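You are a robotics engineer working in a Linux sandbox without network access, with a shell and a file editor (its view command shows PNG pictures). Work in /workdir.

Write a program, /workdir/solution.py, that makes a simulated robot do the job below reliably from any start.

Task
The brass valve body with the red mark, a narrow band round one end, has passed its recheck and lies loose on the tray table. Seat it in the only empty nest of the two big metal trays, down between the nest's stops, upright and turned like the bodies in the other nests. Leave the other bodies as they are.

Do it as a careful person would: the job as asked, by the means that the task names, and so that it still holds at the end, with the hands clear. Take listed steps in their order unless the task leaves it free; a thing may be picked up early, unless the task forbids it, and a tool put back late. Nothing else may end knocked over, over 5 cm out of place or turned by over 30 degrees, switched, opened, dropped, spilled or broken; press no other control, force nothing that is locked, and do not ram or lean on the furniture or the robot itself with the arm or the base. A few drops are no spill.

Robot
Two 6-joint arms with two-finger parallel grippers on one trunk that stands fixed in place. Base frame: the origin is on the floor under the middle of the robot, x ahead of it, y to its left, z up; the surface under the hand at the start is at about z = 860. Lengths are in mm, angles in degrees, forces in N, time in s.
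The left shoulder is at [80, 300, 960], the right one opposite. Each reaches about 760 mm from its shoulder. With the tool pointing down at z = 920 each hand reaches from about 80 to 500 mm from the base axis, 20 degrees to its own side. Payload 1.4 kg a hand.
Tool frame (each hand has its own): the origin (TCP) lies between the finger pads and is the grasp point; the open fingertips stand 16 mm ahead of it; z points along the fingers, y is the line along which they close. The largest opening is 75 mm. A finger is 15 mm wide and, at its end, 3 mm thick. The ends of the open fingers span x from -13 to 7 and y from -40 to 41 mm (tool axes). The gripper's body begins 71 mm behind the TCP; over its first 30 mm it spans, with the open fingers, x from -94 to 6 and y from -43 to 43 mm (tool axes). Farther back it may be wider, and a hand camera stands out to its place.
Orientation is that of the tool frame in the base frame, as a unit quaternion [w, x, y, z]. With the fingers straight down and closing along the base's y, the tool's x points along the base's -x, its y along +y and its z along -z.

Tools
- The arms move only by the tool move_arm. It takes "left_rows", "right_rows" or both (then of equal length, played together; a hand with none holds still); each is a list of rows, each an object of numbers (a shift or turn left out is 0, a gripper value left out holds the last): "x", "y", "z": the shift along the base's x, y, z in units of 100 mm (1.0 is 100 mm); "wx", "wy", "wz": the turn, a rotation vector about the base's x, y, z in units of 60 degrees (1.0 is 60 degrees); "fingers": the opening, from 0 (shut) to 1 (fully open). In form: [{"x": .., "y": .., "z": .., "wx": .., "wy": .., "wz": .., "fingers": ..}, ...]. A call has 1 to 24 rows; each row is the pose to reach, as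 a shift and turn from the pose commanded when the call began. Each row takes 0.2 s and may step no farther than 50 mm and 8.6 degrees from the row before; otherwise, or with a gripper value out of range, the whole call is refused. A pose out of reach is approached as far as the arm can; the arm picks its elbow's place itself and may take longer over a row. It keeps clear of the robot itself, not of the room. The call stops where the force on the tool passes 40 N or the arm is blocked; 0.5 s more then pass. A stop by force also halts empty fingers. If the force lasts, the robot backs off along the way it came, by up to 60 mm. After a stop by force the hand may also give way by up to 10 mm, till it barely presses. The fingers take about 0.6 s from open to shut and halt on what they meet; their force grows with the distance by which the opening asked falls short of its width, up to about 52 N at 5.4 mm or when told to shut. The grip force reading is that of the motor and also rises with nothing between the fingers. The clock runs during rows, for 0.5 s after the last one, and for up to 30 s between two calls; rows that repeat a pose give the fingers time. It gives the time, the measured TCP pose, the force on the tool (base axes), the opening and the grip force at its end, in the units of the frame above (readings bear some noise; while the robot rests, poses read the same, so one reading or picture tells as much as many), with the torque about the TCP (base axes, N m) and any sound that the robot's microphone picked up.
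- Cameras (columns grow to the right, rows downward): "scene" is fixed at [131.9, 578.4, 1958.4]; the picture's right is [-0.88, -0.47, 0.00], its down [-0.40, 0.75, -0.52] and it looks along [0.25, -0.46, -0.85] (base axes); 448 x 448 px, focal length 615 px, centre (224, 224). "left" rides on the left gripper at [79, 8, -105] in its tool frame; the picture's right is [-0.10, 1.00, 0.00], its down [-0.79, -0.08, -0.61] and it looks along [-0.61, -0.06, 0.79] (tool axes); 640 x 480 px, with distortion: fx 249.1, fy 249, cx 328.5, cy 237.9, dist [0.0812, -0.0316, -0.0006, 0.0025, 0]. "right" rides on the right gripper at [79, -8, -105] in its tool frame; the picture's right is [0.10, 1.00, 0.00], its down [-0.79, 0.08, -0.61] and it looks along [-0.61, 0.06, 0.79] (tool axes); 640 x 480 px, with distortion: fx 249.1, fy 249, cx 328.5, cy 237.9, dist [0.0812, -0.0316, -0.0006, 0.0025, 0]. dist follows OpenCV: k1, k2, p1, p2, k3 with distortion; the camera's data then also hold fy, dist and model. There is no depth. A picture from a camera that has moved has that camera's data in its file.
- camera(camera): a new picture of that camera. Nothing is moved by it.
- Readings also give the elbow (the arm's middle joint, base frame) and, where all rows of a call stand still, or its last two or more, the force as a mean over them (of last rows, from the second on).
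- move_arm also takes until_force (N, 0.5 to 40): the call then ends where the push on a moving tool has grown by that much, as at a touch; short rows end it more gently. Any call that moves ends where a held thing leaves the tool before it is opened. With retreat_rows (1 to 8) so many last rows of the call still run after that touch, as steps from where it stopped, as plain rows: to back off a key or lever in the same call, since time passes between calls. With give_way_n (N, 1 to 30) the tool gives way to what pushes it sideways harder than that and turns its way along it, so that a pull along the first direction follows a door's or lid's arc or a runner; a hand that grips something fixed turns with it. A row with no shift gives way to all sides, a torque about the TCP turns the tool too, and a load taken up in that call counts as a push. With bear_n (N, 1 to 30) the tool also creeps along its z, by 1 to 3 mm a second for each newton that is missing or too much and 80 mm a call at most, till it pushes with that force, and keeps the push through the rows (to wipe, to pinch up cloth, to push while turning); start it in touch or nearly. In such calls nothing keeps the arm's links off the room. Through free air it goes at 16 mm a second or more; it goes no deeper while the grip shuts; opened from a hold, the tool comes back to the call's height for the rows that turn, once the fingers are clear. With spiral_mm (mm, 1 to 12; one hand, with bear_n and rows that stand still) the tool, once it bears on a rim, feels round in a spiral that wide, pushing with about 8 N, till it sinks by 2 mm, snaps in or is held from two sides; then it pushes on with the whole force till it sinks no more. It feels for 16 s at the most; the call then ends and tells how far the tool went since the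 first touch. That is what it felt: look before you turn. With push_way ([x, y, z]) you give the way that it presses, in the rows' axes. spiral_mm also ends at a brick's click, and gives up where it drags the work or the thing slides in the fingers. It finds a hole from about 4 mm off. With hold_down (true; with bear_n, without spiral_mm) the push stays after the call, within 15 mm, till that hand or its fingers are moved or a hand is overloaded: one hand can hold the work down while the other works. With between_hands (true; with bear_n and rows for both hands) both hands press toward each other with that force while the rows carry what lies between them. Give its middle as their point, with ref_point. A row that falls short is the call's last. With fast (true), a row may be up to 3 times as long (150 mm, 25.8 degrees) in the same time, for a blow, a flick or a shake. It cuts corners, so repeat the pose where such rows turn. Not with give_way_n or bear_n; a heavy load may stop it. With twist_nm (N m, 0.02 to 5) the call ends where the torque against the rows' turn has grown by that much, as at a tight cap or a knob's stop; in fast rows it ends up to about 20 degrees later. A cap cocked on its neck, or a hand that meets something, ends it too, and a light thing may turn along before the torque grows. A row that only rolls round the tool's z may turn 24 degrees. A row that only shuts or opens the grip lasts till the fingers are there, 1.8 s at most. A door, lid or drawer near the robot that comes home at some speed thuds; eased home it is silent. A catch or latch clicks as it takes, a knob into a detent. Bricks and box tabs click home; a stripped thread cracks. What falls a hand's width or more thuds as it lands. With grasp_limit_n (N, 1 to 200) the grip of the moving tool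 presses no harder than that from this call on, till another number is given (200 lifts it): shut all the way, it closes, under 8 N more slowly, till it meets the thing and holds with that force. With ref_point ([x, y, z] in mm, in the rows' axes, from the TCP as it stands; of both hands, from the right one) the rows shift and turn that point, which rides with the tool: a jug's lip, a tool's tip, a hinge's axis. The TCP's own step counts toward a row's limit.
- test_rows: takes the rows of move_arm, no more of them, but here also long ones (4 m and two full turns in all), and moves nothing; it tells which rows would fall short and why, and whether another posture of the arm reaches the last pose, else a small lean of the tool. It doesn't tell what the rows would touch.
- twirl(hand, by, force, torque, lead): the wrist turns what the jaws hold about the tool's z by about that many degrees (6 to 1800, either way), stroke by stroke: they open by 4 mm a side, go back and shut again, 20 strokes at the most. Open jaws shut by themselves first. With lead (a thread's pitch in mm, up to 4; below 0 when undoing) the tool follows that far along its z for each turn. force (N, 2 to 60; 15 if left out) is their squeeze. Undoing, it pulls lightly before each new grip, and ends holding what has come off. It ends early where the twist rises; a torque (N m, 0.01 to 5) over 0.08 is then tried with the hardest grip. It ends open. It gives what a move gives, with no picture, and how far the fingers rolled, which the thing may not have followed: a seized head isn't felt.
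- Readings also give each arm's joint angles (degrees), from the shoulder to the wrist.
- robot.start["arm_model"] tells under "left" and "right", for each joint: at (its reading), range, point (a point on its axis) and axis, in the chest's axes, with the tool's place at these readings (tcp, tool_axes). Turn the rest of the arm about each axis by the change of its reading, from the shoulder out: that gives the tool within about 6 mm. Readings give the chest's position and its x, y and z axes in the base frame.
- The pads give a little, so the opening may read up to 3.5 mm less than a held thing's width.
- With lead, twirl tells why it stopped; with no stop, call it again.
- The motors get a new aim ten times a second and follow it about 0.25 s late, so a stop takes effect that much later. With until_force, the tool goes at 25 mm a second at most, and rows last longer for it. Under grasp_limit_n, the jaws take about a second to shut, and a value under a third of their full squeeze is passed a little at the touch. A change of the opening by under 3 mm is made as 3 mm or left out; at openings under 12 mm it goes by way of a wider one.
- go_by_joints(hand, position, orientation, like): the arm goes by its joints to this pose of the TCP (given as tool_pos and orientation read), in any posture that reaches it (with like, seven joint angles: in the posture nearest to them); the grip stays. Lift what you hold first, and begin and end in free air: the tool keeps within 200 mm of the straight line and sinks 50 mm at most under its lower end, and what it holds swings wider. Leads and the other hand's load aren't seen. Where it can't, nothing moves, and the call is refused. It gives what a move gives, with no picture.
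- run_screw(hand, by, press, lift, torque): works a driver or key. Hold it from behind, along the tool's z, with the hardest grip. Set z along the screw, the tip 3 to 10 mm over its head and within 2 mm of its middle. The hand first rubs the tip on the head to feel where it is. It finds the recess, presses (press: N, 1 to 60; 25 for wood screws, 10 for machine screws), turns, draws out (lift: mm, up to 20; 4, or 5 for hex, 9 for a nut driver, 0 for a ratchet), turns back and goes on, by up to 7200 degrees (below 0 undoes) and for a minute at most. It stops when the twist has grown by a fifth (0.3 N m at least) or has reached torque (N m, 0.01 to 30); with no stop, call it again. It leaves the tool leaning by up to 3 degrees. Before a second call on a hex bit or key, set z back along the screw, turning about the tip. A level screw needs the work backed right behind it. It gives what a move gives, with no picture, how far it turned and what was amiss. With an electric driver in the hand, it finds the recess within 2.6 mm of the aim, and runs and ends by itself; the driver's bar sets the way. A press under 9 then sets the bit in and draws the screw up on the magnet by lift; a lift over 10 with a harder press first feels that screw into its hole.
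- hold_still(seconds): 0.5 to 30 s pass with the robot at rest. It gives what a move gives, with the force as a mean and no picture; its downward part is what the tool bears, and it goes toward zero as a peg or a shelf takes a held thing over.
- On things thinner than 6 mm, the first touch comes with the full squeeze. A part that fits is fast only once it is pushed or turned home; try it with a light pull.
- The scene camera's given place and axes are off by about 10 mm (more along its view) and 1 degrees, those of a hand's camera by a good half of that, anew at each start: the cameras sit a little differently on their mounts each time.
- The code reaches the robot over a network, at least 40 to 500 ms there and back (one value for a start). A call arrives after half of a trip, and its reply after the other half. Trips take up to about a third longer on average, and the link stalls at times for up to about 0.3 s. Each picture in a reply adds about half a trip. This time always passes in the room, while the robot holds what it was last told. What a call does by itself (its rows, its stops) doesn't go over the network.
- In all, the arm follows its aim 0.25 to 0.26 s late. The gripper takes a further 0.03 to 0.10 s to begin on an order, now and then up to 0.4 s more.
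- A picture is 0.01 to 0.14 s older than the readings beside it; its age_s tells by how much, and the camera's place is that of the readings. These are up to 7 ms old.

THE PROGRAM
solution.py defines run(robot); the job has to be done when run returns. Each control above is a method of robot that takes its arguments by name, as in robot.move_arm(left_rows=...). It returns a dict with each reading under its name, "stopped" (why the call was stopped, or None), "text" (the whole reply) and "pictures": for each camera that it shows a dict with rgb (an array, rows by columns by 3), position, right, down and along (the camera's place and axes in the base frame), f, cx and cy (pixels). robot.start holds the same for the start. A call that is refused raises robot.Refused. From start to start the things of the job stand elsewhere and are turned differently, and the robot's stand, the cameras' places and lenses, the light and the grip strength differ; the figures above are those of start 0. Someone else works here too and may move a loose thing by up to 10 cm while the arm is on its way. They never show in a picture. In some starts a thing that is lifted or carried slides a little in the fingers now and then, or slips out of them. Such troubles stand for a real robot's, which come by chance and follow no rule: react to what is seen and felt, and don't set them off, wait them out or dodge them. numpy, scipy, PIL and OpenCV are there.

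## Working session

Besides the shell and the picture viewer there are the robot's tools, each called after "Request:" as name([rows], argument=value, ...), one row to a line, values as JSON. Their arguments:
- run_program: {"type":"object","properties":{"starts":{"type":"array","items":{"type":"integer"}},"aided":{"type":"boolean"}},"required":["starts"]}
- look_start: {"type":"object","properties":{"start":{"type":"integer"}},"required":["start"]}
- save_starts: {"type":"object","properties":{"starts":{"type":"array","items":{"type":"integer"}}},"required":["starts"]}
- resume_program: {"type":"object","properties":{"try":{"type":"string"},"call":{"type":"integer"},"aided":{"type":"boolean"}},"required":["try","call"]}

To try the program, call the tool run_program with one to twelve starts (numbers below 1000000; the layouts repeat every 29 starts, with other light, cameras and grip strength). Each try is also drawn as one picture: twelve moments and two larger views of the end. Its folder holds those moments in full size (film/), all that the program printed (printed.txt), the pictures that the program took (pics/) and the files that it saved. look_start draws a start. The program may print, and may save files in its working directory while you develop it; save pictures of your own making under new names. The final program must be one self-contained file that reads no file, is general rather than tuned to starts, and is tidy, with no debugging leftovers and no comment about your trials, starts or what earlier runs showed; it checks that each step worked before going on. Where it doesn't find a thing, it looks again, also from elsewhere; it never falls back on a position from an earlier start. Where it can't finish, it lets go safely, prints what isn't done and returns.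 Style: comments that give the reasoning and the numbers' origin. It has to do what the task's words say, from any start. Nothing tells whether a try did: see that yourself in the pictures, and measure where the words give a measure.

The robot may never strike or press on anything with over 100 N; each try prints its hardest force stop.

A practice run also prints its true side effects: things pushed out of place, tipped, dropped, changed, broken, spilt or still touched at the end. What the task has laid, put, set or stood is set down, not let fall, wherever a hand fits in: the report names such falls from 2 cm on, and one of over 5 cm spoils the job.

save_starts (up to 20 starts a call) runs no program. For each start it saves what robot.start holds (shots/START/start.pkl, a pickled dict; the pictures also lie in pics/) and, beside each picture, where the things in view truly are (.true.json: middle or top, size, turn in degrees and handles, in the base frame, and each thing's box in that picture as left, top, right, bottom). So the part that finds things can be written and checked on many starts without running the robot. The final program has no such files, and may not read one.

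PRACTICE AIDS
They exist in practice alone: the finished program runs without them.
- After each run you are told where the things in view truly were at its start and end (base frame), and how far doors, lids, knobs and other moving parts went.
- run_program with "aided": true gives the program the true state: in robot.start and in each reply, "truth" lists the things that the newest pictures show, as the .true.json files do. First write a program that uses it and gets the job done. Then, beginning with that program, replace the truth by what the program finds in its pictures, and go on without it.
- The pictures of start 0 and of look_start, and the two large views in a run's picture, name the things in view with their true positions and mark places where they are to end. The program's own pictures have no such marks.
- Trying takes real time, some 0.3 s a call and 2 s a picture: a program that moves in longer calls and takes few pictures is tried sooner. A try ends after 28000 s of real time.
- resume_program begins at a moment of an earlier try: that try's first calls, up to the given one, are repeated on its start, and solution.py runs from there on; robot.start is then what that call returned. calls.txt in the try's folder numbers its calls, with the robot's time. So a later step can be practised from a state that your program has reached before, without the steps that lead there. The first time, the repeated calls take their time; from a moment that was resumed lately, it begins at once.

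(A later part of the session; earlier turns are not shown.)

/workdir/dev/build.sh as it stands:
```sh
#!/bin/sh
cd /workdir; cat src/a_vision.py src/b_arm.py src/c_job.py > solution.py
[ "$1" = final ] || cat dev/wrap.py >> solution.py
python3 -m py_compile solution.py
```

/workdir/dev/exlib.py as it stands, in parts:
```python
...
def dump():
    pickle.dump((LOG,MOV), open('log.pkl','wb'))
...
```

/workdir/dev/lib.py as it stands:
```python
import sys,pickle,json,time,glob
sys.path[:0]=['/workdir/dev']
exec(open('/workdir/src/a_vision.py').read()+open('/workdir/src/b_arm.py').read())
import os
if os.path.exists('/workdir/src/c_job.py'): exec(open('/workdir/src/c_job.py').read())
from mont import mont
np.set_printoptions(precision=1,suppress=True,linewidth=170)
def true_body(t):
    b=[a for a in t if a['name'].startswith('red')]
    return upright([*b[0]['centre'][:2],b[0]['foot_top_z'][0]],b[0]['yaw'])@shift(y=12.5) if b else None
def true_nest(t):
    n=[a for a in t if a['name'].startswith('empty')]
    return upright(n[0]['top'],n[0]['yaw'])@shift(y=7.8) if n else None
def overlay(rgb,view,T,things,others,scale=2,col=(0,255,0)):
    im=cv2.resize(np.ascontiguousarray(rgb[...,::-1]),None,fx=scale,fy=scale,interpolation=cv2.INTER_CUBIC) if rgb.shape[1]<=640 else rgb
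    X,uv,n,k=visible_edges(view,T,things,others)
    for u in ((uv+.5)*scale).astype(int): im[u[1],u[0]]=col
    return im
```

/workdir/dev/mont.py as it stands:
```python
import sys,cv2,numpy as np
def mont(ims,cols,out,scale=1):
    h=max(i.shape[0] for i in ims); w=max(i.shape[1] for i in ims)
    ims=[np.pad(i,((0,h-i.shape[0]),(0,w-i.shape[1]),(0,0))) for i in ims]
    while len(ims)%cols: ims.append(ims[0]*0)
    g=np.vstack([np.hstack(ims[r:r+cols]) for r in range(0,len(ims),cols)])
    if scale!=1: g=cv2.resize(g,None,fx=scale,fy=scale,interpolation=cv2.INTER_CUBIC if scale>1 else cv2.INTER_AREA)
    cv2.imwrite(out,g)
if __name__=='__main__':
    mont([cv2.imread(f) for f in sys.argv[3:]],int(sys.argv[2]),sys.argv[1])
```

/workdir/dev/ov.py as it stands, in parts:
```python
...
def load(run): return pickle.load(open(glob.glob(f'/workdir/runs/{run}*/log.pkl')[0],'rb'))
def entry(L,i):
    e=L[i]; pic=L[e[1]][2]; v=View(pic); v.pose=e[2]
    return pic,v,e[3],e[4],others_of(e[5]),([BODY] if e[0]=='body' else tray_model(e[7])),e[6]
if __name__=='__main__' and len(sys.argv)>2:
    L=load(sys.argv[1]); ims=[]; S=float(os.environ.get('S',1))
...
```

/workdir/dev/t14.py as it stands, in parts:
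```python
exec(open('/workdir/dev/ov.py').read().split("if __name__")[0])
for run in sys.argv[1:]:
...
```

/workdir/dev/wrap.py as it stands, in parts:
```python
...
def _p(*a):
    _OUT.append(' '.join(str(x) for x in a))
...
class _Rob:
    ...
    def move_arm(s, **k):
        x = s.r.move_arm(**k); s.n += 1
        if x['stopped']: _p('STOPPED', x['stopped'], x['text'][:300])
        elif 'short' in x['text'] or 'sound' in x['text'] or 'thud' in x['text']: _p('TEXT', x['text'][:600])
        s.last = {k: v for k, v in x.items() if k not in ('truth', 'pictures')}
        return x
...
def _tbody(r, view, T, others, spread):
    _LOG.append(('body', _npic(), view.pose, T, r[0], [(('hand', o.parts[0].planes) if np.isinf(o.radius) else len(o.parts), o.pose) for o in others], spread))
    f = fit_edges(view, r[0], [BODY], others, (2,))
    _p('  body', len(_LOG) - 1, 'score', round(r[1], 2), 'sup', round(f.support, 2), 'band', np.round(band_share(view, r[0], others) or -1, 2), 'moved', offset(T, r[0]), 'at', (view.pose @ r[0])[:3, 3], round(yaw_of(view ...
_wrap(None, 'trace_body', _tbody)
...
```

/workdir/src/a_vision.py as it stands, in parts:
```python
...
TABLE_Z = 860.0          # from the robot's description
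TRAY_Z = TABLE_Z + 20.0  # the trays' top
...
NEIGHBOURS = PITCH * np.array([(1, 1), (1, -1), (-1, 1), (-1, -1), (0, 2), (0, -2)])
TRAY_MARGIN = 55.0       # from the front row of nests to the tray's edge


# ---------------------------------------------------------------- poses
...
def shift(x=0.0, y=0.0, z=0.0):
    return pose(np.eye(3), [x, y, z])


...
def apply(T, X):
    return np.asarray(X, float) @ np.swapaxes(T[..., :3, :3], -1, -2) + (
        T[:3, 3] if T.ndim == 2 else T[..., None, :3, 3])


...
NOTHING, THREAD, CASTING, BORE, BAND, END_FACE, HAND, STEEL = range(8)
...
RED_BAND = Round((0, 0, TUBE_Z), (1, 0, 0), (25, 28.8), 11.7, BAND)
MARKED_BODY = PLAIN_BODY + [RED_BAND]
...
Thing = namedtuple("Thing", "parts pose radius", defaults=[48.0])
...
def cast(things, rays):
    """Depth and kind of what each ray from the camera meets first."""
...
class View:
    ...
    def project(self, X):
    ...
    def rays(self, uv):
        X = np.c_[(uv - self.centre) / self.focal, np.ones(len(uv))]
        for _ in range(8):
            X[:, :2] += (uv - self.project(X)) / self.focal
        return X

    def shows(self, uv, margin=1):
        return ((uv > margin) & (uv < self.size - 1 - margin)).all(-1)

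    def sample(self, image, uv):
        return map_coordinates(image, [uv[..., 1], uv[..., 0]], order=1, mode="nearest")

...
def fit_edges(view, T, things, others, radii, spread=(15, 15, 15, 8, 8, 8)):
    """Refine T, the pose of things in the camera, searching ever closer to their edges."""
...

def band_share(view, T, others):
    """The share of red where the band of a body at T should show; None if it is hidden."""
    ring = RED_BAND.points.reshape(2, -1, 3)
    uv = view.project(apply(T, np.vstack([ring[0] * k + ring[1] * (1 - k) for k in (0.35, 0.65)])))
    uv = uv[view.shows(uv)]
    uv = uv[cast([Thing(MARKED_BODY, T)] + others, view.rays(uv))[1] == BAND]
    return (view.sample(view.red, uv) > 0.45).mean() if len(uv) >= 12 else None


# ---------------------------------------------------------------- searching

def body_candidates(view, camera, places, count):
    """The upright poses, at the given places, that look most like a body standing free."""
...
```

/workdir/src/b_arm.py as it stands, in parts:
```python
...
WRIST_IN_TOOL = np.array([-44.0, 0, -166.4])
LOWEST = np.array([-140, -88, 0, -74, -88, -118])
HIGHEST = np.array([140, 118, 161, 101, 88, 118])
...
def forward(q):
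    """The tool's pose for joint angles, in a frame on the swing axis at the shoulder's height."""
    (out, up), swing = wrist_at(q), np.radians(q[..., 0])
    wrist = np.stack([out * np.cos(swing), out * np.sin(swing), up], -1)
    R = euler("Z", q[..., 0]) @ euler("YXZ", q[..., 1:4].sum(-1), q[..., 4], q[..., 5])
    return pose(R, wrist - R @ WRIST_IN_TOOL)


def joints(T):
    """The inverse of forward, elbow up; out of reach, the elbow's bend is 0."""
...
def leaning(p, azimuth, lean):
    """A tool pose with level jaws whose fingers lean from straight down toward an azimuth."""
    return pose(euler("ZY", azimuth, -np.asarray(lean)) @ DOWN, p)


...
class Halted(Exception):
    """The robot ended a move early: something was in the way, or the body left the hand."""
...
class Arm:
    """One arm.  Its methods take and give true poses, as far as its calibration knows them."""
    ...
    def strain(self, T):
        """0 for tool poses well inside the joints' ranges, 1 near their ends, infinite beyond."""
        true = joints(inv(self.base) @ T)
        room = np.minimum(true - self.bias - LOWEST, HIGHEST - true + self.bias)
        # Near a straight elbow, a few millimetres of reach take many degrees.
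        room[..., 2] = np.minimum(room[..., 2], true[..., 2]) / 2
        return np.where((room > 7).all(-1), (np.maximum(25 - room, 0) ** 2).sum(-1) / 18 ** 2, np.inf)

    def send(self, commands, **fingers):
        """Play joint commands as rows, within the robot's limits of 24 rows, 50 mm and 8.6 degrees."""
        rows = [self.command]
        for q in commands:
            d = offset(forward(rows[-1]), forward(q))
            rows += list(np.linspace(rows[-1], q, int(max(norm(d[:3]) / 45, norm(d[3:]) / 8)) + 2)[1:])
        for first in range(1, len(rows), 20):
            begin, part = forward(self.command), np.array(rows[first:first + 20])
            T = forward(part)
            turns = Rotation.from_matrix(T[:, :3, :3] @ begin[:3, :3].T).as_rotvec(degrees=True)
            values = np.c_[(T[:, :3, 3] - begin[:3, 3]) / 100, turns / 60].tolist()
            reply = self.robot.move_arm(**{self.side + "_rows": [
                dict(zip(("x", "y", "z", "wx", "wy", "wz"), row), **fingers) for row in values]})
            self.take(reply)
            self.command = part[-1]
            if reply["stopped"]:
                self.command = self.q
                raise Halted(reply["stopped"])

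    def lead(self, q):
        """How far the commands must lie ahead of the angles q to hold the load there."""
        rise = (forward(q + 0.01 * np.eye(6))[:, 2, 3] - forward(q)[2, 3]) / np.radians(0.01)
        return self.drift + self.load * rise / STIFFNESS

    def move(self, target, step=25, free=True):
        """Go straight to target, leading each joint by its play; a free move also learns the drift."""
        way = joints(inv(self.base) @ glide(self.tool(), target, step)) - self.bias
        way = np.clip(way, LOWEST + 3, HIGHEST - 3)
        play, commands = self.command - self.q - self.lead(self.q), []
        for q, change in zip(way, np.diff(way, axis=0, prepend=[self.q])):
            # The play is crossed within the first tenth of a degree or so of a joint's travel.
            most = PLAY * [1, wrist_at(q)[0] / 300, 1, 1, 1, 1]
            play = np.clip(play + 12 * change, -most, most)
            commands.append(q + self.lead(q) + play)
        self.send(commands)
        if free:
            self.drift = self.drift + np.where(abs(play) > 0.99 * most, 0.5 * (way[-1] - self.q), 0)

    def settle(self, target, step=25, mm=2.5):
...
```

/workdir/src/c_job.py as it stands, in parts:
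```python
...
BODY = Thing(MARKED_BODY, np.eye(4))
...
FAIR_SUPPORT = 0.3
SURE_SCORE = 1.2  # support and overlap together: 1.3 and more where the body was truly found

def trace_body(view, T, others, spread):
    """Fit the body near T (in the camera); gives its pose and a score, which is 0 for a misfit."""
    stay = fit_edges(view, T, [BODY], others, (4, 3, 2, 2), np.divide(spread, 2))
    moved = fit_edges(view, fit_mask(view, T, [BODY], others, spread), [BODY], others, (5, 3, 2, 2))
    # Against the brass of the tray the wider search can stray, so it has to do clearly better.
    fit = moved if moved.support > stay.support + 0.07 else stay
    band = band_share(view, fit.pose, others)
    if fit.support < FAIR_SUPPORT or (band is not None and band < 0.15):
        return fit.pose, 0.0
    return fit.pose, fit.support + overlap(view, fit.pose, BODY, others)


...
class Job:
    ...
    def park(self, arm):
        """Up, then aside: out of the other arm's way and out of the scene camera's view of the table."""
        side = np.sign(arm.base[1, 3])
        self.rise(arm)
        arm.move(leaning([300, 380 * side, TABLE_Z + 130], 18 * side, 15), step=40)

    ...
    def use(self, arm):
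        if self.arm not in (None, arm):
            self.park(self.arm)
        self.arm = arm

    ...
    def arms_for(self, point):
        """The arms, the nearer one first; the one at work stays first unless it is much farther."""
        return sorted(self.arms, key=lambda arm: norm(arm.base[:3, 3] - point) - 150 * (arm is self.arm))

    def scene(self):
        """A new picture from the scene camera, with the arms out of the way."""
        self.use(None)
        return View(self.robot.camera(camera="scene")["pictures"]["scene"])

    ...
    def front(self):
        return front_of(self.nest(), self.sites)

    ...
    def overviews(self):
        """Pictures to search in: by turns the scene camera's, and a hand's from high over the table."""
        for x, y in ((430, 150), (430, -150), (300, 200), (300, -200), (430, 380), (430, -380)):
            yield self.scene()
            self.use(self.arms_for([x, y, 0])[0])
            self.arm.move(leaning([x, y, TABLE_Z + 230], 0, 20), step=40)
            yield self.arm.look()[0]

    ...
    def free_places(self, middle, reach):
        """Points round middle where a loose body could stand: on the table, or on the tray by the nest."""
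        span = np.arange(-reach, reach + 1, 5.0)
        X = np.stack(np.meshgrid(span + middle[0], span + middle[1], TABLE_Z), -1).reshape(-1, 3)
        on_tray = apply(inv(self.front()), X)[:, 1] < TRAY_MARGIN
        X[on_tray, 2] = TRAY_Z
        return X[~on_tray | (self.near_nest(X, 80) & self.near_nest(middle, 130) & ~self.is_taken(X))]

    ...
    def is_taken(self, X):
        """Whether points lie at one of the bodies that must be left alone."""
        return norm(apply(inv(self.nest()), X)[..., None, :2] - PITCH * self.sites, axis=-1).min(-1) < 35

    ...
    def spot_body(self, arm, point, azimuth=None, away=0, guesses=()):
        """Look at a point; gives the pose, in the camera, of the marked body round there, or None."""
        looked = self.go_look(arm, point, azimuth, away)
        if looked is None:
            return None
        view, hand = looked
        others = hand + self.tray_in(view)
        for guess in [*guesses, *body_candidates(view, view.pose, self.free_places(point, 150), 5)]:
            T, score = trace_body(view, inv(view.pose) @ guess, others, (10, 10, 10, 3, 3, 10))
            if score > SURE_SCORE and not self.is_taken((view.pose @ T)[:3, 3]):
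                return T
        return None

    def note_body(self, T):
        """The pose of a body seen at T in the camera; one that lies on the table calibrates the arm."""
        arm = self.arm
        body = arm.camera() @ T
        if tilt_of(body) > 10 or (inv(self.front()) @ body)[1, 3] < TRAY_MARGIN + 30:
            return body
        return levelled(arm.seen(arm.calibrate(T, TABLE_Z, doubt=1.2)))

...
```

View /workdir/runs/011_start22/film.png

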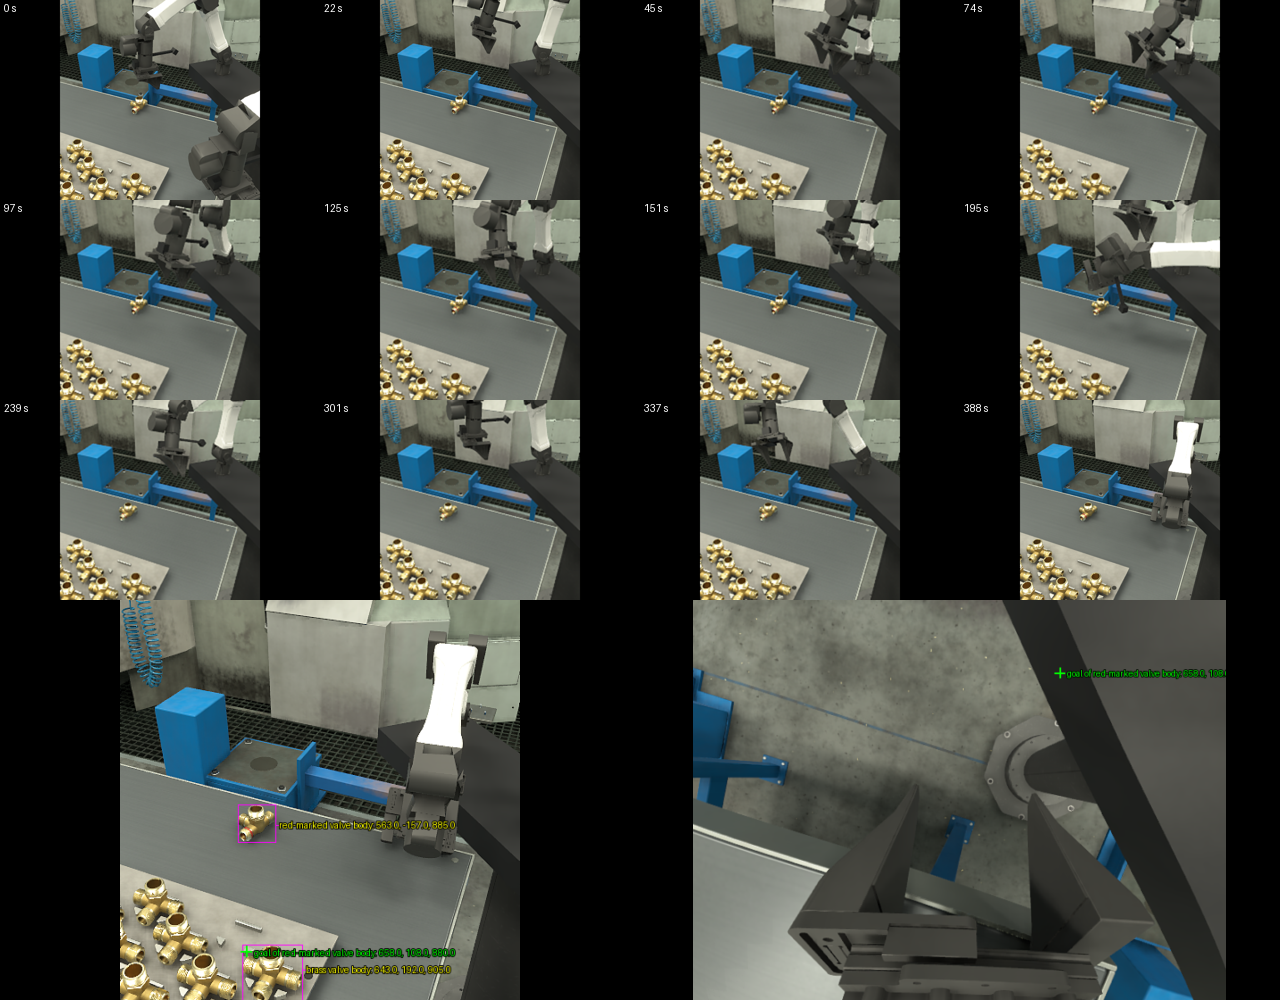

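```bash
cd /workdir; grep -n -A7 "^#pic 15 " runs/011_start22/trace.txt | cut -c1-200; python3 - <<'E'
exec(open('/workdir/dev/ov.py').read().split("if __name__")[0])
L=load('011_start22')
n=0
for i,e in enumerate(L):
    if e[0]=='move' and i in (21,28,30):
        t=e[-1]['text']; print(i,t[t.find('chest axes'):][:900]); print({k:v for k,v in e[-1].items() if k not in('text',) and not k.startswith(('left_','right_'))})
E
S=1 python3 dev/ov.py 011_start22 15 16 22 13
```

```text
17:#pic 15 call 11 right ([514.0, -180.0, 885.0], 36.0, 0)
18-  body 16 score 0.0 sup 0.72 band -1 moved [ 19.2 -10.1  -9.2   1.8   2.1   1.2] at [ 506.5 -166.9  850.8] 37.2
19-  body 17 score 0.0 sup 0.72 band -1 moved [ -2.6   0.1 -10.    1.6   1.5   1.4] at [ 507.9 -166.4  850. ] 37.4
20-  body 18 score 0.0 sup 0.18 band 0.03 moved [-0.8  2.2  2.3 -0.3  0.4 -1.5] at [ 485.3 -192.3  862.3] 166.5
21-  body 19 score 0.0 sup 0.44 band -1 moved [-4.6 -0.5 -9.8 -2.9  1.8 -4. ] at [ 506.6 -166.9  850.2] -52.0
22-  body 20 score 0.0 sup 0.21 band -1 moved [-1.4  1.4  0.6 -0.  -0.1 -2.5] at [ 511.7 -169.1  860.6] -110.5
23-TEXT clock: 30.4
24-left_tool_pos: [308.7, 385.7, 993.4]
21 chest axes: [[1.0, 0.0, 0.0], [0.0, 1.0, 0.0], [0.0, 0.0, 1.0]]
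{'stopped': None, 'clock': 30.4, 'right hand out of reach, approached as far as the arm can': "row 7 (row 7: the arm would meet the robot's body; short by 9.0 mm and 0.0 degrees)", "right joints allow a turn about the tool's z of": [120.0, -120.0], 'chest position': [0.1, -0.0, 960.0], 'chest axes': [[1.0, 0.0, 0.0], [0.0, 1.0, 0.0], [0.0, 0.0, 1.0]]}
28 chest axes: [[1.0, 0.0, 0.0], [0.0, 1.0, 0.0], [0.0, 0.0, 1.0]]
{'stopped': None, 'clock': 36.4, 'right hand out of reach, approached as far as the arm can': 'row 11 (row 11: joint 4 at its end (1 is at the shoulder); short by 10.0 mm and 0.0 degrees)', "right joints allow a turn about the tool's z of": [80.0, -10.0], 'chest position': [0.1, -0.0, 960.0], 'chest axes': [[1.0, 0.0, 0.0], [0.0, 1.0, 0.0], [0.0, 0.0, 1.0]]}
30 chest axes: [[1.0, 0.0, 0.0], [0.0, 1.0, 0.0], [0.0, 0.0, 1.0]]
{'stopped': None, 'clock': 38.2, 'right hand out of reach, approached as far as the arm can': 'row 1 (row 1: joint 4 at its end (1 is at the shoulder); short by 22.0 mm and 1.0 degrees)', "right joints allow a turn about the tool's z of": [80.0, -10.0], 'chest position': [0.1, -0.0, 960.0], 'chest axes': [[1.0, 0.0, 0.0], [0.0, 1.0, 0.0], [0.0, 0.0, 1.0]]}
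```

View /workdir/dev/a.png

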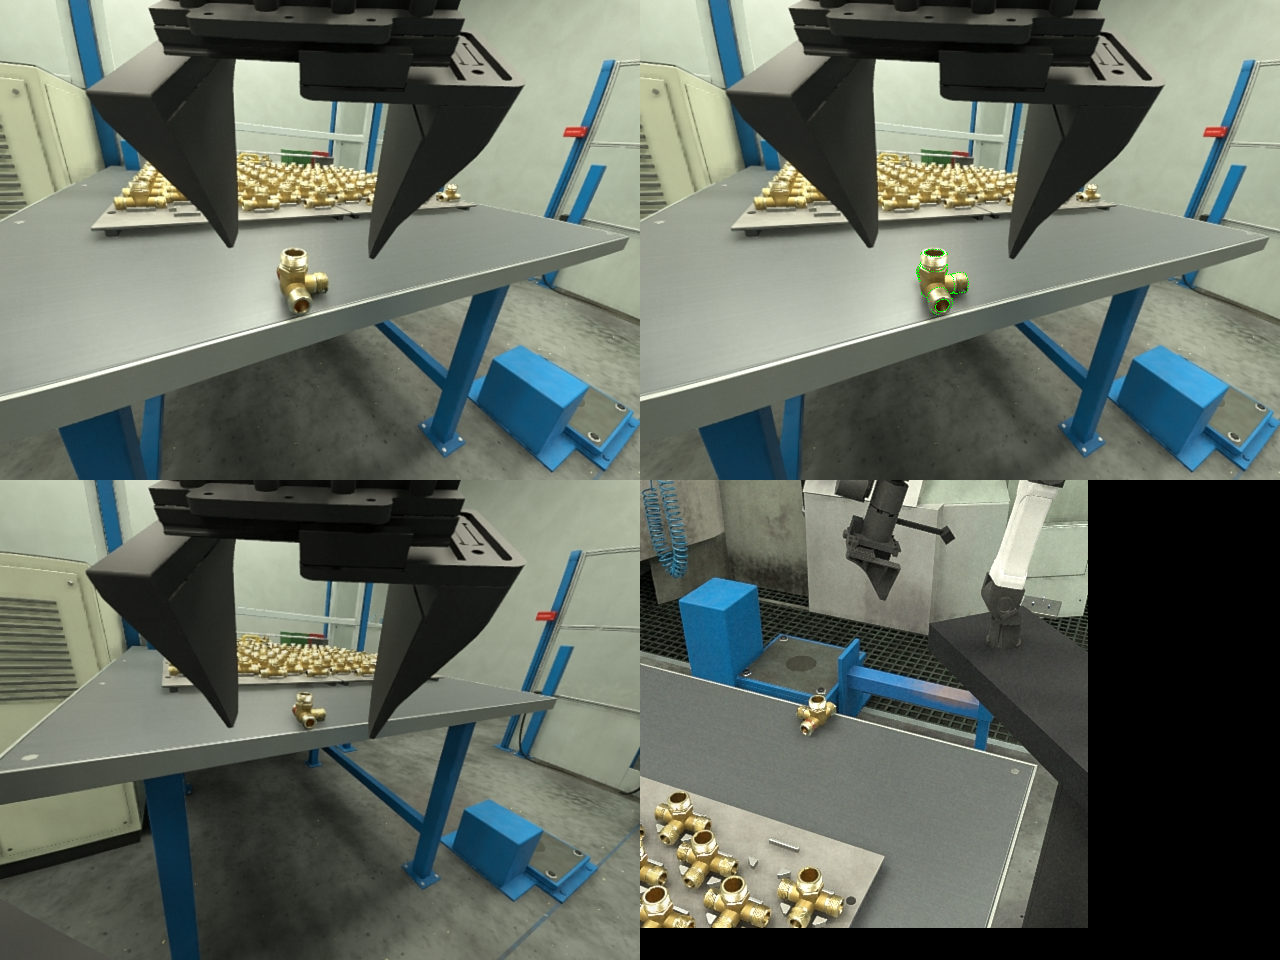

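```bash
cd /workdir; cat > dev/probe.py <<'E'


def run(robot):
    import pickle, time
    job = Job(robot)
    for arm in job.arms: job.park(arm)
    arm = job.arms[0]
    begin = arm.base @ forward(arm.command)
    def rows_of(Ts):
        return [dict(zip(("x","y","z","wx","wy","wz"), np.r_[(T[:3,3]-begin[:3,3])/100, Rotation.from_matrix(T[:3,:3]@begin[:3,:3].T).as_rotvec(degrees=True)/60].tolist())) for T in Ts]
    out=[]
    t0=time.time()
    for z,lean in ((905,25),(905,56),(970,30)):
      for az in (-70,-35,0,50):
        for y in (-200,-50,100,250,400):
            Ts=[leaning([x,y,z],az,lean) for x in range(450,140,-20)]
            ok=[np.isfinite(arm.strain(T)) for T in Ts]
            Ts=[T for T,o in zip(Ts,ok) if o]
            if not Ts: continue
            r=robot.test_rows(left_rows=rows_of(Ts))
            out.append((z,lean,az,y,Ts,r['text']))
            if len(out)<3: print(r['text'][:700], [k for k in r])
    pickle.dump(out,open('probe.pkl','wb'))
E
cat src/a_vision.py src/b_arm.py src/c_job.py dev/probe.py > solution.py
```

```text
(no output)
```

Request:
run_program(starts=[0], aided=true)

```text
start 0: the program ran to its end; ended at 24 s after 56 calls; force stops 0; side effects: none; picture: runs/012_start0/film.png
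truly, at the start (base frame, mm): red-marked valve body middle [436.0, -21.0, 885.0], turned -179.0 degrees; empty tray nest top [691.0, 61.0, 880.0], turned 90.0 degrees; brass valve body middle [696.0, -218.0, 905.0], turned 92.0 degrees; brass valve body middle [696.0, -401.0, 905.0], turned 90.0 degrees; brass valve body middle [740.0, -331.0, 905.0], turned 91.0 degrees; brass valve body middle [696.0, -78.0, 905.0], turned 91.0 degrees; brass valve body middle [740.0, -149.0, 905.0], turned 89.0 degrees; brass valve body middle [740.0, 131.0, 905.0], turned 92.0 degrees; brass valve body middle [740.0, -472.0, 905.0], turned 89.0 degrees; brass valve body middle [696.0, -542.0, 905.0], turned 88.0 degrees; brass valve body middle [785.0, -219.0, 905.0], turned 88.0 degrees; brass valve body middle [785.0, -401.0, 905.0], turned 92.0 degrees; brass valve body middle [830.0, -332.0, 905.0], turned 91.0 degrees; brass valve body middle [785.0, -80.0, 905.0], turned 89.0 degrees; brass valve body middle [740.0, -9.0, 905.0], turned 91.0 degrees; brass valve body middle [785.0, 61.0, 905.0], turned 91.0 degrees
truly, at the end (base frame, mm): red-marked valve body middle [436.0, -21.0, 885.0], turned -179.0 degrees; empty tray nest top [691.0, 61.0, 880.0], turned 90.0 degrees; brass valve body middle [696.0, -401.0, 905.0], turned 90.0 degrees; brass valve body middle [696.0, -218.0, 905.0], turned 92.0 degrees; brass valve body middle [696.0, -542.0, 905.0], turned 88.0 degrees; brass valve body middle [740.0, -331.0, 905.0], turned 91.0 degrees
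every row is in reach ['stopped', 'text', 'every row is in reach', 'truth', 'pictures']
every row is in reach ['stopped', 'text', 'every row is in reach', 'truth', 'pictures']
```

```bash
cd /workdir; python3 - <<'E'
exec(open('/workdir/dev/lib.py').read())
out=pickle.load(open('runs/012_start0/probe.pkl','rb'))
base=shift(80-20,300,0)
s=pickle.load(open('shots/0/start.pkl','rb'))
class R: start=s
arm=Arm(R,'left'); print(arm.base[:3,3])
import re
for z,lean,az,y,Ts,t in out:
    m=re.findall(r'row (\d+): ([^;]*);',t)
    if not m: print(z,lean,az,y,'ok to',Ts[-1][0,3], joints(inv(arm.base)@Ts[-1]).round()); continue
    k=int(m[0][0])-1; T=Ts[k]
    print(z,lean,az,y,'FAIL x',T[0,3],m[0][1],'cam',apply(T,[79,8,-105]).round(),'wrist',apply(T,WRIST_IN_TOOL).round(),joints(inv(arm.base)@T).round(),len(m))
print([o[-1] for o in out if 'every' not in o[-1]][0])
E
```

```text
[ 60.  300.1 960.1]
905 25 -70 -200 ok to 150.0 [-80.  42.  52.  62.  -4.  -9.]
905 25 -70 -50 ok to 150.0 [-76.   9.  99.  47.  -3.  -6.]
905 25 -70 100 ok to 150.0 [-65. -24. 128.  51.   2.   4.]
905 25 -70 250 FAIL x 170.0 the arm would meet the robot's body cam [138. 362. 967.] wrist [ 160.  279. 1074.] [-12. -46. 135.  76.  21.  55.] 1
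905 25 -70 400 ok to 230.0 [ 39. -10. 117.  82.  24. 111.]
905 25 -35 -200 ok to 150.0 [-82.  47.  42.  73. -18. -45.]
905 25 -35 -50 ok to 150.0 [-79.  12.  95.  54. -17. -41.]
905 25 -35 100 ok to 150.0 [-70. -22. 126.  55. -14. -33.]
905 25 -35 250 FAIL x 210.0 the arm would meet the robot's body cam [120. 323. 967.] wrist [ 185.  267. 1074.] [-15. -41. 135.  62.   8.  19.] 1
905 25 -35 400 ok to 150.0 [ 61. -30. 129.  83.  25.  97.]
905 25 0 -50 ok to 150.0 [-80.  19.  85.  71. -25. -79.]
905 25 0 100 ok to 150.0 [-73. -14. 120.  67. -24. -72.]
905 25 0 250 FAIL x 250.0 the arm would meet the robot's body cam [134. 258. 967.] wrist [ 220.  250. 1074.] [-17. -30. 130.  55.  -7. -16.] 1
905 25 0 400 ok to 150.0 [ 59. -41. 134.  74.  21.  57.]
905 25 50 100 ok to 230.0 [ -56.    4.  104.   80.  -24. -108.]
905 25 50 250 FAIL x 170.0 the arm would meet the robot's body cam [ 89. 166. 967.] wrist [ 150.  227. 1074.] [-39. -36. 132.  84. -25. -89.] 1
905 25 50 400 FAIL x 210.0 the arm would meet the robot's body cam [129. 316. 967.] wrist [ 190.  377. 1074.] [ 30. -34. 132.  58.  -8. -18.] 1
905 56 -70 -200 ok to 150.0 [-83.  22.  99.   4. -10.  -7.]
905 56 -70 -50 ok to 150.0 [-78.  -8. 134.  -1.  -7.  -5.]
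905 56 -70 100 ok to 230.0 [-35. -34. 147.  17.  28.  21.]
905 56 -70 250 ok to 190.0 [ 32. -29. 139.  87.  54. 110.]
905 56 -70 400 ok to 430.0 [ 32.  35.  72.  90.  54. 111.]
905 56 -35 -200 ok to 150.0 [-90.  31.  82.  27. -43. -39.]
905 56 -35 -50 ok to 150.0 [-91.   1. 121.  18. -43. -39.]
905 56 -35 100 ok to 150.0 [-91. -42. 147.  35. -44. -40.]
905 56 -35 250 ok to 310.0 [  5. -35. 147.  20.  33.  25.]
905 56 -35 400 ok to 230.0 [ 65. -10. 127.  77.  55. 107.]
905 56 0 -200 FAIL x 210.0 the arm would meet the other arm cam [  79. -192.  898.] wrist [  97. -200. 1035.] [-86.  57.  32.  85. -56. -83.] 1
905 56 0 -50 ok to 150.0 [-94.  23.  89.  74. -56. -97.]
905 56 0 100 ok to 150.0 [ -97.   -7.  124.   73.  -55. -102.]
905 56 0 250 ok to 350.0 [-16. -27. 145.   7. -13.  -9.]
905 56 0 400 ok to 170.0 [ 92. -38. 142.  79.  56.  93.]
905 56 50 100 ok to 370.0 [ -50.   30.   79.   86.  -55. -108.]
905 56 50 250 ok to 250.0 [ -49.  -10.  127.   77.  -55. -107.]
905 56 50 400 ok to 290.0 [  5. -35. 146.  23. -36. -29.]
970 30 -70 -200 ok to 150.0 [-81.  36.  47.  67.  -5.  -9.]
970 30 -70 -50 ok to 150.0 [-76.   2.  93.  55.  -3.  -6.]
970 30 -70 100 ok to 150.0 [-65. -31. 118.  63.   3.   5.]
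970 30 -70 250 ok to 170.0 [ -5. -45. 121.  91.  27.  62.]
970 30 -70 400 ok to 310.0 [ 31.   2.  91.  93.  29. 103.]
970 30 -35 -200 ok to 150.0 [-84.  45.  32.  82. -22. -45.]
970 30 -35 -50 ok to 150.0 [-81.   6.  88.  64. -21. -42.]
970 30 -35 100 ok to 150.0 [-73. -27. 115.  68. -18. -34.]
970 30 -35 250 FAIL x 170.0 the arm would meet the robot's body cam [  76.  326. 1021.] wrist [ 133.  276. 1136.] [-18. -55. 124.  81.   8.  15.] 1
970 30 -35 400 ok to 190.0 [ 54. -26. 113.  92.  30.  88.]
970 30 0 -50 ok to 150.0 [-83.  17.  74.  85. -30. -82.]
970 30 0 100 ok to 150.0 [-77. -17. 108.  82. -29. -75.]
970 30 0 250 ok to 150.0 [-48. -54. 123.  90. -22. -44.]
970 30 0 400 ok to 150.0 [ 66. -41. 120.  88.  27.  63.]
970 30 50 100 ok to 290.0 [ -49.   10.   83.   93.  -30. -101.]
970 30 50 250 ok to 210.0 [-35. -29. 115.  91. -30. -84.]
970 30 50 400 FAIL x 170.0 the arm would meet the robot's body cam [  86.  313. 1021.] wrist [ 141.  365. 1136.] [ 39. -48. 123.  75.  -6. -10.] 1
left hand would fall short: row 15, 16 (row 15: the arm would meet the robot's body; short by 12.0 mm and 0.0 degrees; no clear posture reaches the last pose from here; it does with the tool turned by [13.0, 25.0, -9.0] degrees about the base axes)
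```

```bash
cd /workdir; python3 - <<'E'
p='src/a_vision.py'; s=open(p).read()
a=s.index("def band_share"); b=s.index("# ---------------------------------------------------------------- searching")
s=s[:a]+'''def band_share(view, T, others):
    """The share of red where the band of a body at T should show; None if too little of it does."""
    ring = view.project(apply(T, RED_BAND.points))
    grid = np.stack(np.meshgrid(*np.linspace(ring.min(0) - 2, ring.max(0) + 2, 40).T), -1)
    uv = grid.reshape(-1, 2)
    band = (cast([Thing(MARKED_BODY, T)] + others, view.rays(uv))[1] == BAND) & view.shows(uv)
    # Slivers are left out: blur or a small misfit would wipe out their colour.
    band = cv2.erode(band.reshape(40, 40).astype(np.uint8), np.ones((3, 3))) > 0
    return (view.sample(view.red, grid[band]) > 0.45).mean() if band.sum() >= 40 else None


'''+s[b:]
s=s.replace('''TRAY_MARGIN = 55.0       # from the front row of nests to the tray's edge
''','''TRAY_MARGIN = 55.0       # from the front row of nests to the tray's edge
TABLE_MARGIN = 400.0     # and to the table's edge, with 50 mm for the scene camera's error
''')
open(p,'w').write(s)

p='src/b_arm.py'; s=open(p).read()
s=s.replace('''        true = joints(inv(self.base) @ T)
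        room = np.minimum(true - self.bias - LOWEST, HIGHEST - true + self.bias)
''','''        T = inv(self.base) @ T
        true = joints(T)
        room = np.minimum(true - self.bias - LOWEST, HIGHEST - true + self.bias)
''')
s=s.replace('''        return np.where((room > 7).all(-1), (np.maximum(25 - room, 0) ** 2).sum(-1) / 18 ** 2, np.inf)
''','''        # The robot won't bring the camera nearer to its own shoulder than about 100 mm.
        fits = (room > 7).all(-1) & (norm((T @ self.given_mount)[..., :2, 3], axis=-1) > 130)
        return np.where(fits, (np.maximum(25 - room, 0) ** 2).sum(-1) / 18 ** 2, np.inf)
''')
s=s.replace('''                raise Halted(reply["stopped"])
''','''                raise Halted(reply["stopped"])
            if any("out of reach" in name for name in reply):
                self.command = self.q + self.lead(self.q)
                raise Halted("a pose was out of reach")
''')
s=s.replace('''            self.drift = self.drift + np.where(abs(play) > 0.99 * most, 0.5 * (way[-1] - self.q), 0)
''','''            learnt = np.where(abs(play) > 0.99 * most, 0.5 * (way[-1] - self.q), 0)
            self.drift = np.clip(self.drift + learnt, -2, 2)
''')
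open(p,'w').write(s)

p='src/c_job.py'; s=open(p).read()
s=s.replace('''        on_tray = apply(inv(self.front()), X)[:, 1] < TRAY_MARGIN
        X[on_tray, 2] = TRAY_Z
''','''        X = X[apply(inv(self.front()), X)[:, 1] < TABLE_MARGIN]
        on_tray = apply(inv(self.front()), X)[:, 1] < TRAY_MARGIN
        X[on_tray, 2] = TRAY_Z
''')
s=s.replace('''        for x, y in ((430, 150), (430, -150), (300, 200), (300, -200), (430, 380), (430, -380)):
            yield self.scene()
            self.use(self.arms_for([x, y, 0])[0])
            self.arm.move(leaning([x, y, TABLE_Z + 230], 0, 20), step=40)
''','''        for x, y in ((480, 150), (480, -150), (350, 120), (350, -120), (480, 350), (480, -350)):
            yield self.scene()
            self.use(self.arms_for([x, y, 0])[0])
            self.arm.move(leaning([x, y, TABLE_Z + 230], 0, 35), step=40)
''')
open(p,'w').write(s)
p='dev/wrap.py'; s=open(p).read()
s=s.replace("np.round(band_share(view, r[0], others) or -1, 2)","(lambda b: b if b is None else round(b, 2))(band_share(view, r[0], others))")
s=s.replace("_p('STOPPED', x['stopped'], x['text'][:300])","_p('STOPPED', x['stopped'])")
s=s.replace("elif 'short' in x['text'] or 'sound' in x['text'] or 'thud' in x['text']: _p('TEXT', x['text'][:600])","""for kk in x:
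            if 'reach' in kk or 'sound' in kk or 'heard' in kk: _p('TEXT', kk, x[kk])""")
open(p,'w').write(s)
E
dev/build.sh; cat > dev/t15.py <<'E'
exec(open('/workdir/dev/ov.py').read().split("if __name__")[0])
for run in sys.argv[1:]:
    L=load(run); o=[]
    for i,e in enumerate(L):
        if e[0]=='body':
            pic,v,T0,T,oth,things,sp=entry(L,i)
            f=fit_edges(v,T,[BODY],oth,(2,))
            b=band_share(v,T,oth)
            if f.support>0.3: o.append((i,round(float(f.support),2),b if b is None else round(float(b),2)))
    print(run,o)
s=pickle.load(open('/workdir/shots/0/start.pkl','rb'))
class R: start=s
arm=Arm(R,'left')
for x,y in ((480, 150), (350, 120),(480, 350)):
    T=leaning([x, y, TABLE_Z + 230], 0, 35); print(arm.strain(T),joints(inv(arm.base)@T))
E
python3 dev/t15.py 011_start22 011_start0 011_start7 011_start1 010_start5
```

```text
011_start22 [(16, 0.72, None), (17, 0.72, None), (19, 0.44, 0.0), (23, 0.38, None), (24, 0.41, 0.0), (27, 0.48, None), (32, 0.77, 0.88), (42, 0.72, 0.84), (48, 0.78, 0.96), (54, 0.77, 0.85), (60, 0.76, 0.99), (66, 0.79, 0.15), (69, 0.81, None), (73, 0.77, 0.8), (76, 0.62, 0.89), (79, 0.58, 0.84), (84, 0.74, None), (88, 0.76, 0.8), (96, 0.33, 0.0), (97, 0.7, None), (98, 0.42, 0.0), (99, 0.71, None), (102, 0.65, None), (108, 0.39, None), (133, 0.38, None), (134, 0.69, None), (138, 0.62, None), (139, 0.36, 0.0), (140, 0.6, None), (141, 0.37, None), (143, 0.57, None), (147, 0.4, 0.0), (148, 0.38, 0.01), (149, 0.68, None), (167, 0.67, None)]
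011_start0 [(16, 0.8, 0.51), (27, 0.76, 0.86), (30, 0.84, 0.22), (33, 0.79, 0.97), (36, 0.77, 0.99), (40, 0.72, 0.99), (43, 0.72, 0.98), (53, 0.75, 0.91), (57, 0.7, 0.89), (60, 0.66, 0.87), (64, 0.54, 0.62), (67, 0.6, 0.87), (71, 0.63, 0.89), (78, 0.6, 0.83), (85, 0.71, 0.85), (91, 0.68, 0.84)]
011_start7 [(16, 0.42, 0.0), (17, 0.62, 0.39), (21, 0.78, 0.84), (25, 0.57, 0.92), (28, 0.63, 0.91), (31, 0.67, 0.88), (37, 0.63, 0.82), (42, 0.6, 0.76), (49, 0.62, 0.73), (56, 0.6, 0.7), (62, 0.66, 0.8)]
011_start1 [(16, 0.74, None), (20, 0.76, 0.99), (23, 0.59, 0.98), (26, 0.67, 0.85), (29, 0.64, 0.98), (32, 0.62, 0.88), (36, 0.61, 0.83), (44, 0.64, 0.85), (50, 0.7, 0.82)]
010_start5 [(35, 0.3, None), (41, 0.34, None), (53, 0.4, 0.0), (64, 0.3, None), (65, 0.43, 0.0), (72, 0.54, 0.0), (79, 0.65, 0.81), (81, 0.43, 0.0), (84, 0.63, 0.92), (87, 0.53, 0.86), (90, 0.6, 0.85), (94, 0.61, 0.91), (96, 0.4, 0.0), (100, 0.62, 0.97), (101, 0.63, 0.98), (102, 0.34, 0.0), (106, 0.56, 0.93), (109, 0.53, 0.8), (112, 0.66, 0.86), (118, 0.53, 0.88), (123, 0.57, 0.7), (127, 0.55, 0.75), (136, 0.46, 0.84), (140, 0.57, 0.79), (147, 0.49, 0.81), (151, 0.56, 0.76), (155, 0.51, 0.65), (162, 0.47, 0.8), (166, 0.52, 0.77), (174, 0.46, 0.85), (178, 0.54, 0.74), (184, 0.63, 0.73)]
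0.22689254501954897 [-22.6  23.2  40.7  83.2 -12.7 -18.8]
0.13351645689114053 [-38.    0.4  68.1  82.6 -20.7 -32.6]
0.012455176603781504 [ 7.9 15.2 52.  78.   4.5  6.5]
```

```bash
cd /workdir; python3 - <<'E'
p='src/a_vision.py'; s=open(p).read()
s=s.replace("if band.sum() >= 40 else None","if band.sum() >= 60 else None")
open(p,'w').write(s)
p='src/c_job.py'; s=open(p).read()
s=s.replace("band < 0.15","band < 0.05")
a=s.index("        for guess in [*guesses"); b=s.index("    def note_body")
s=s[:a]+'''        best, best_score = None, SURE_SCORE
        for guess in [*guesses, *body_candidates(view, view.pose, self.free_places(point, 150), 4)]:
            T, score = trace_body(view, inv(view.pose) @ guess, others, (10, 10, 10, 3, 3, 10))
            if score > best_score and not self.is_taken((view.pose @ T)[:3, 3]):
                best, best_score = T, score
        return best

'''+s[b:]
s=s.replace("SURE_SCORE = 1.2 ","SURE_SCORE = 1.1 ")
open(p,'w').write(s)
E
dev/build.sh
```

```text
(no output)
```

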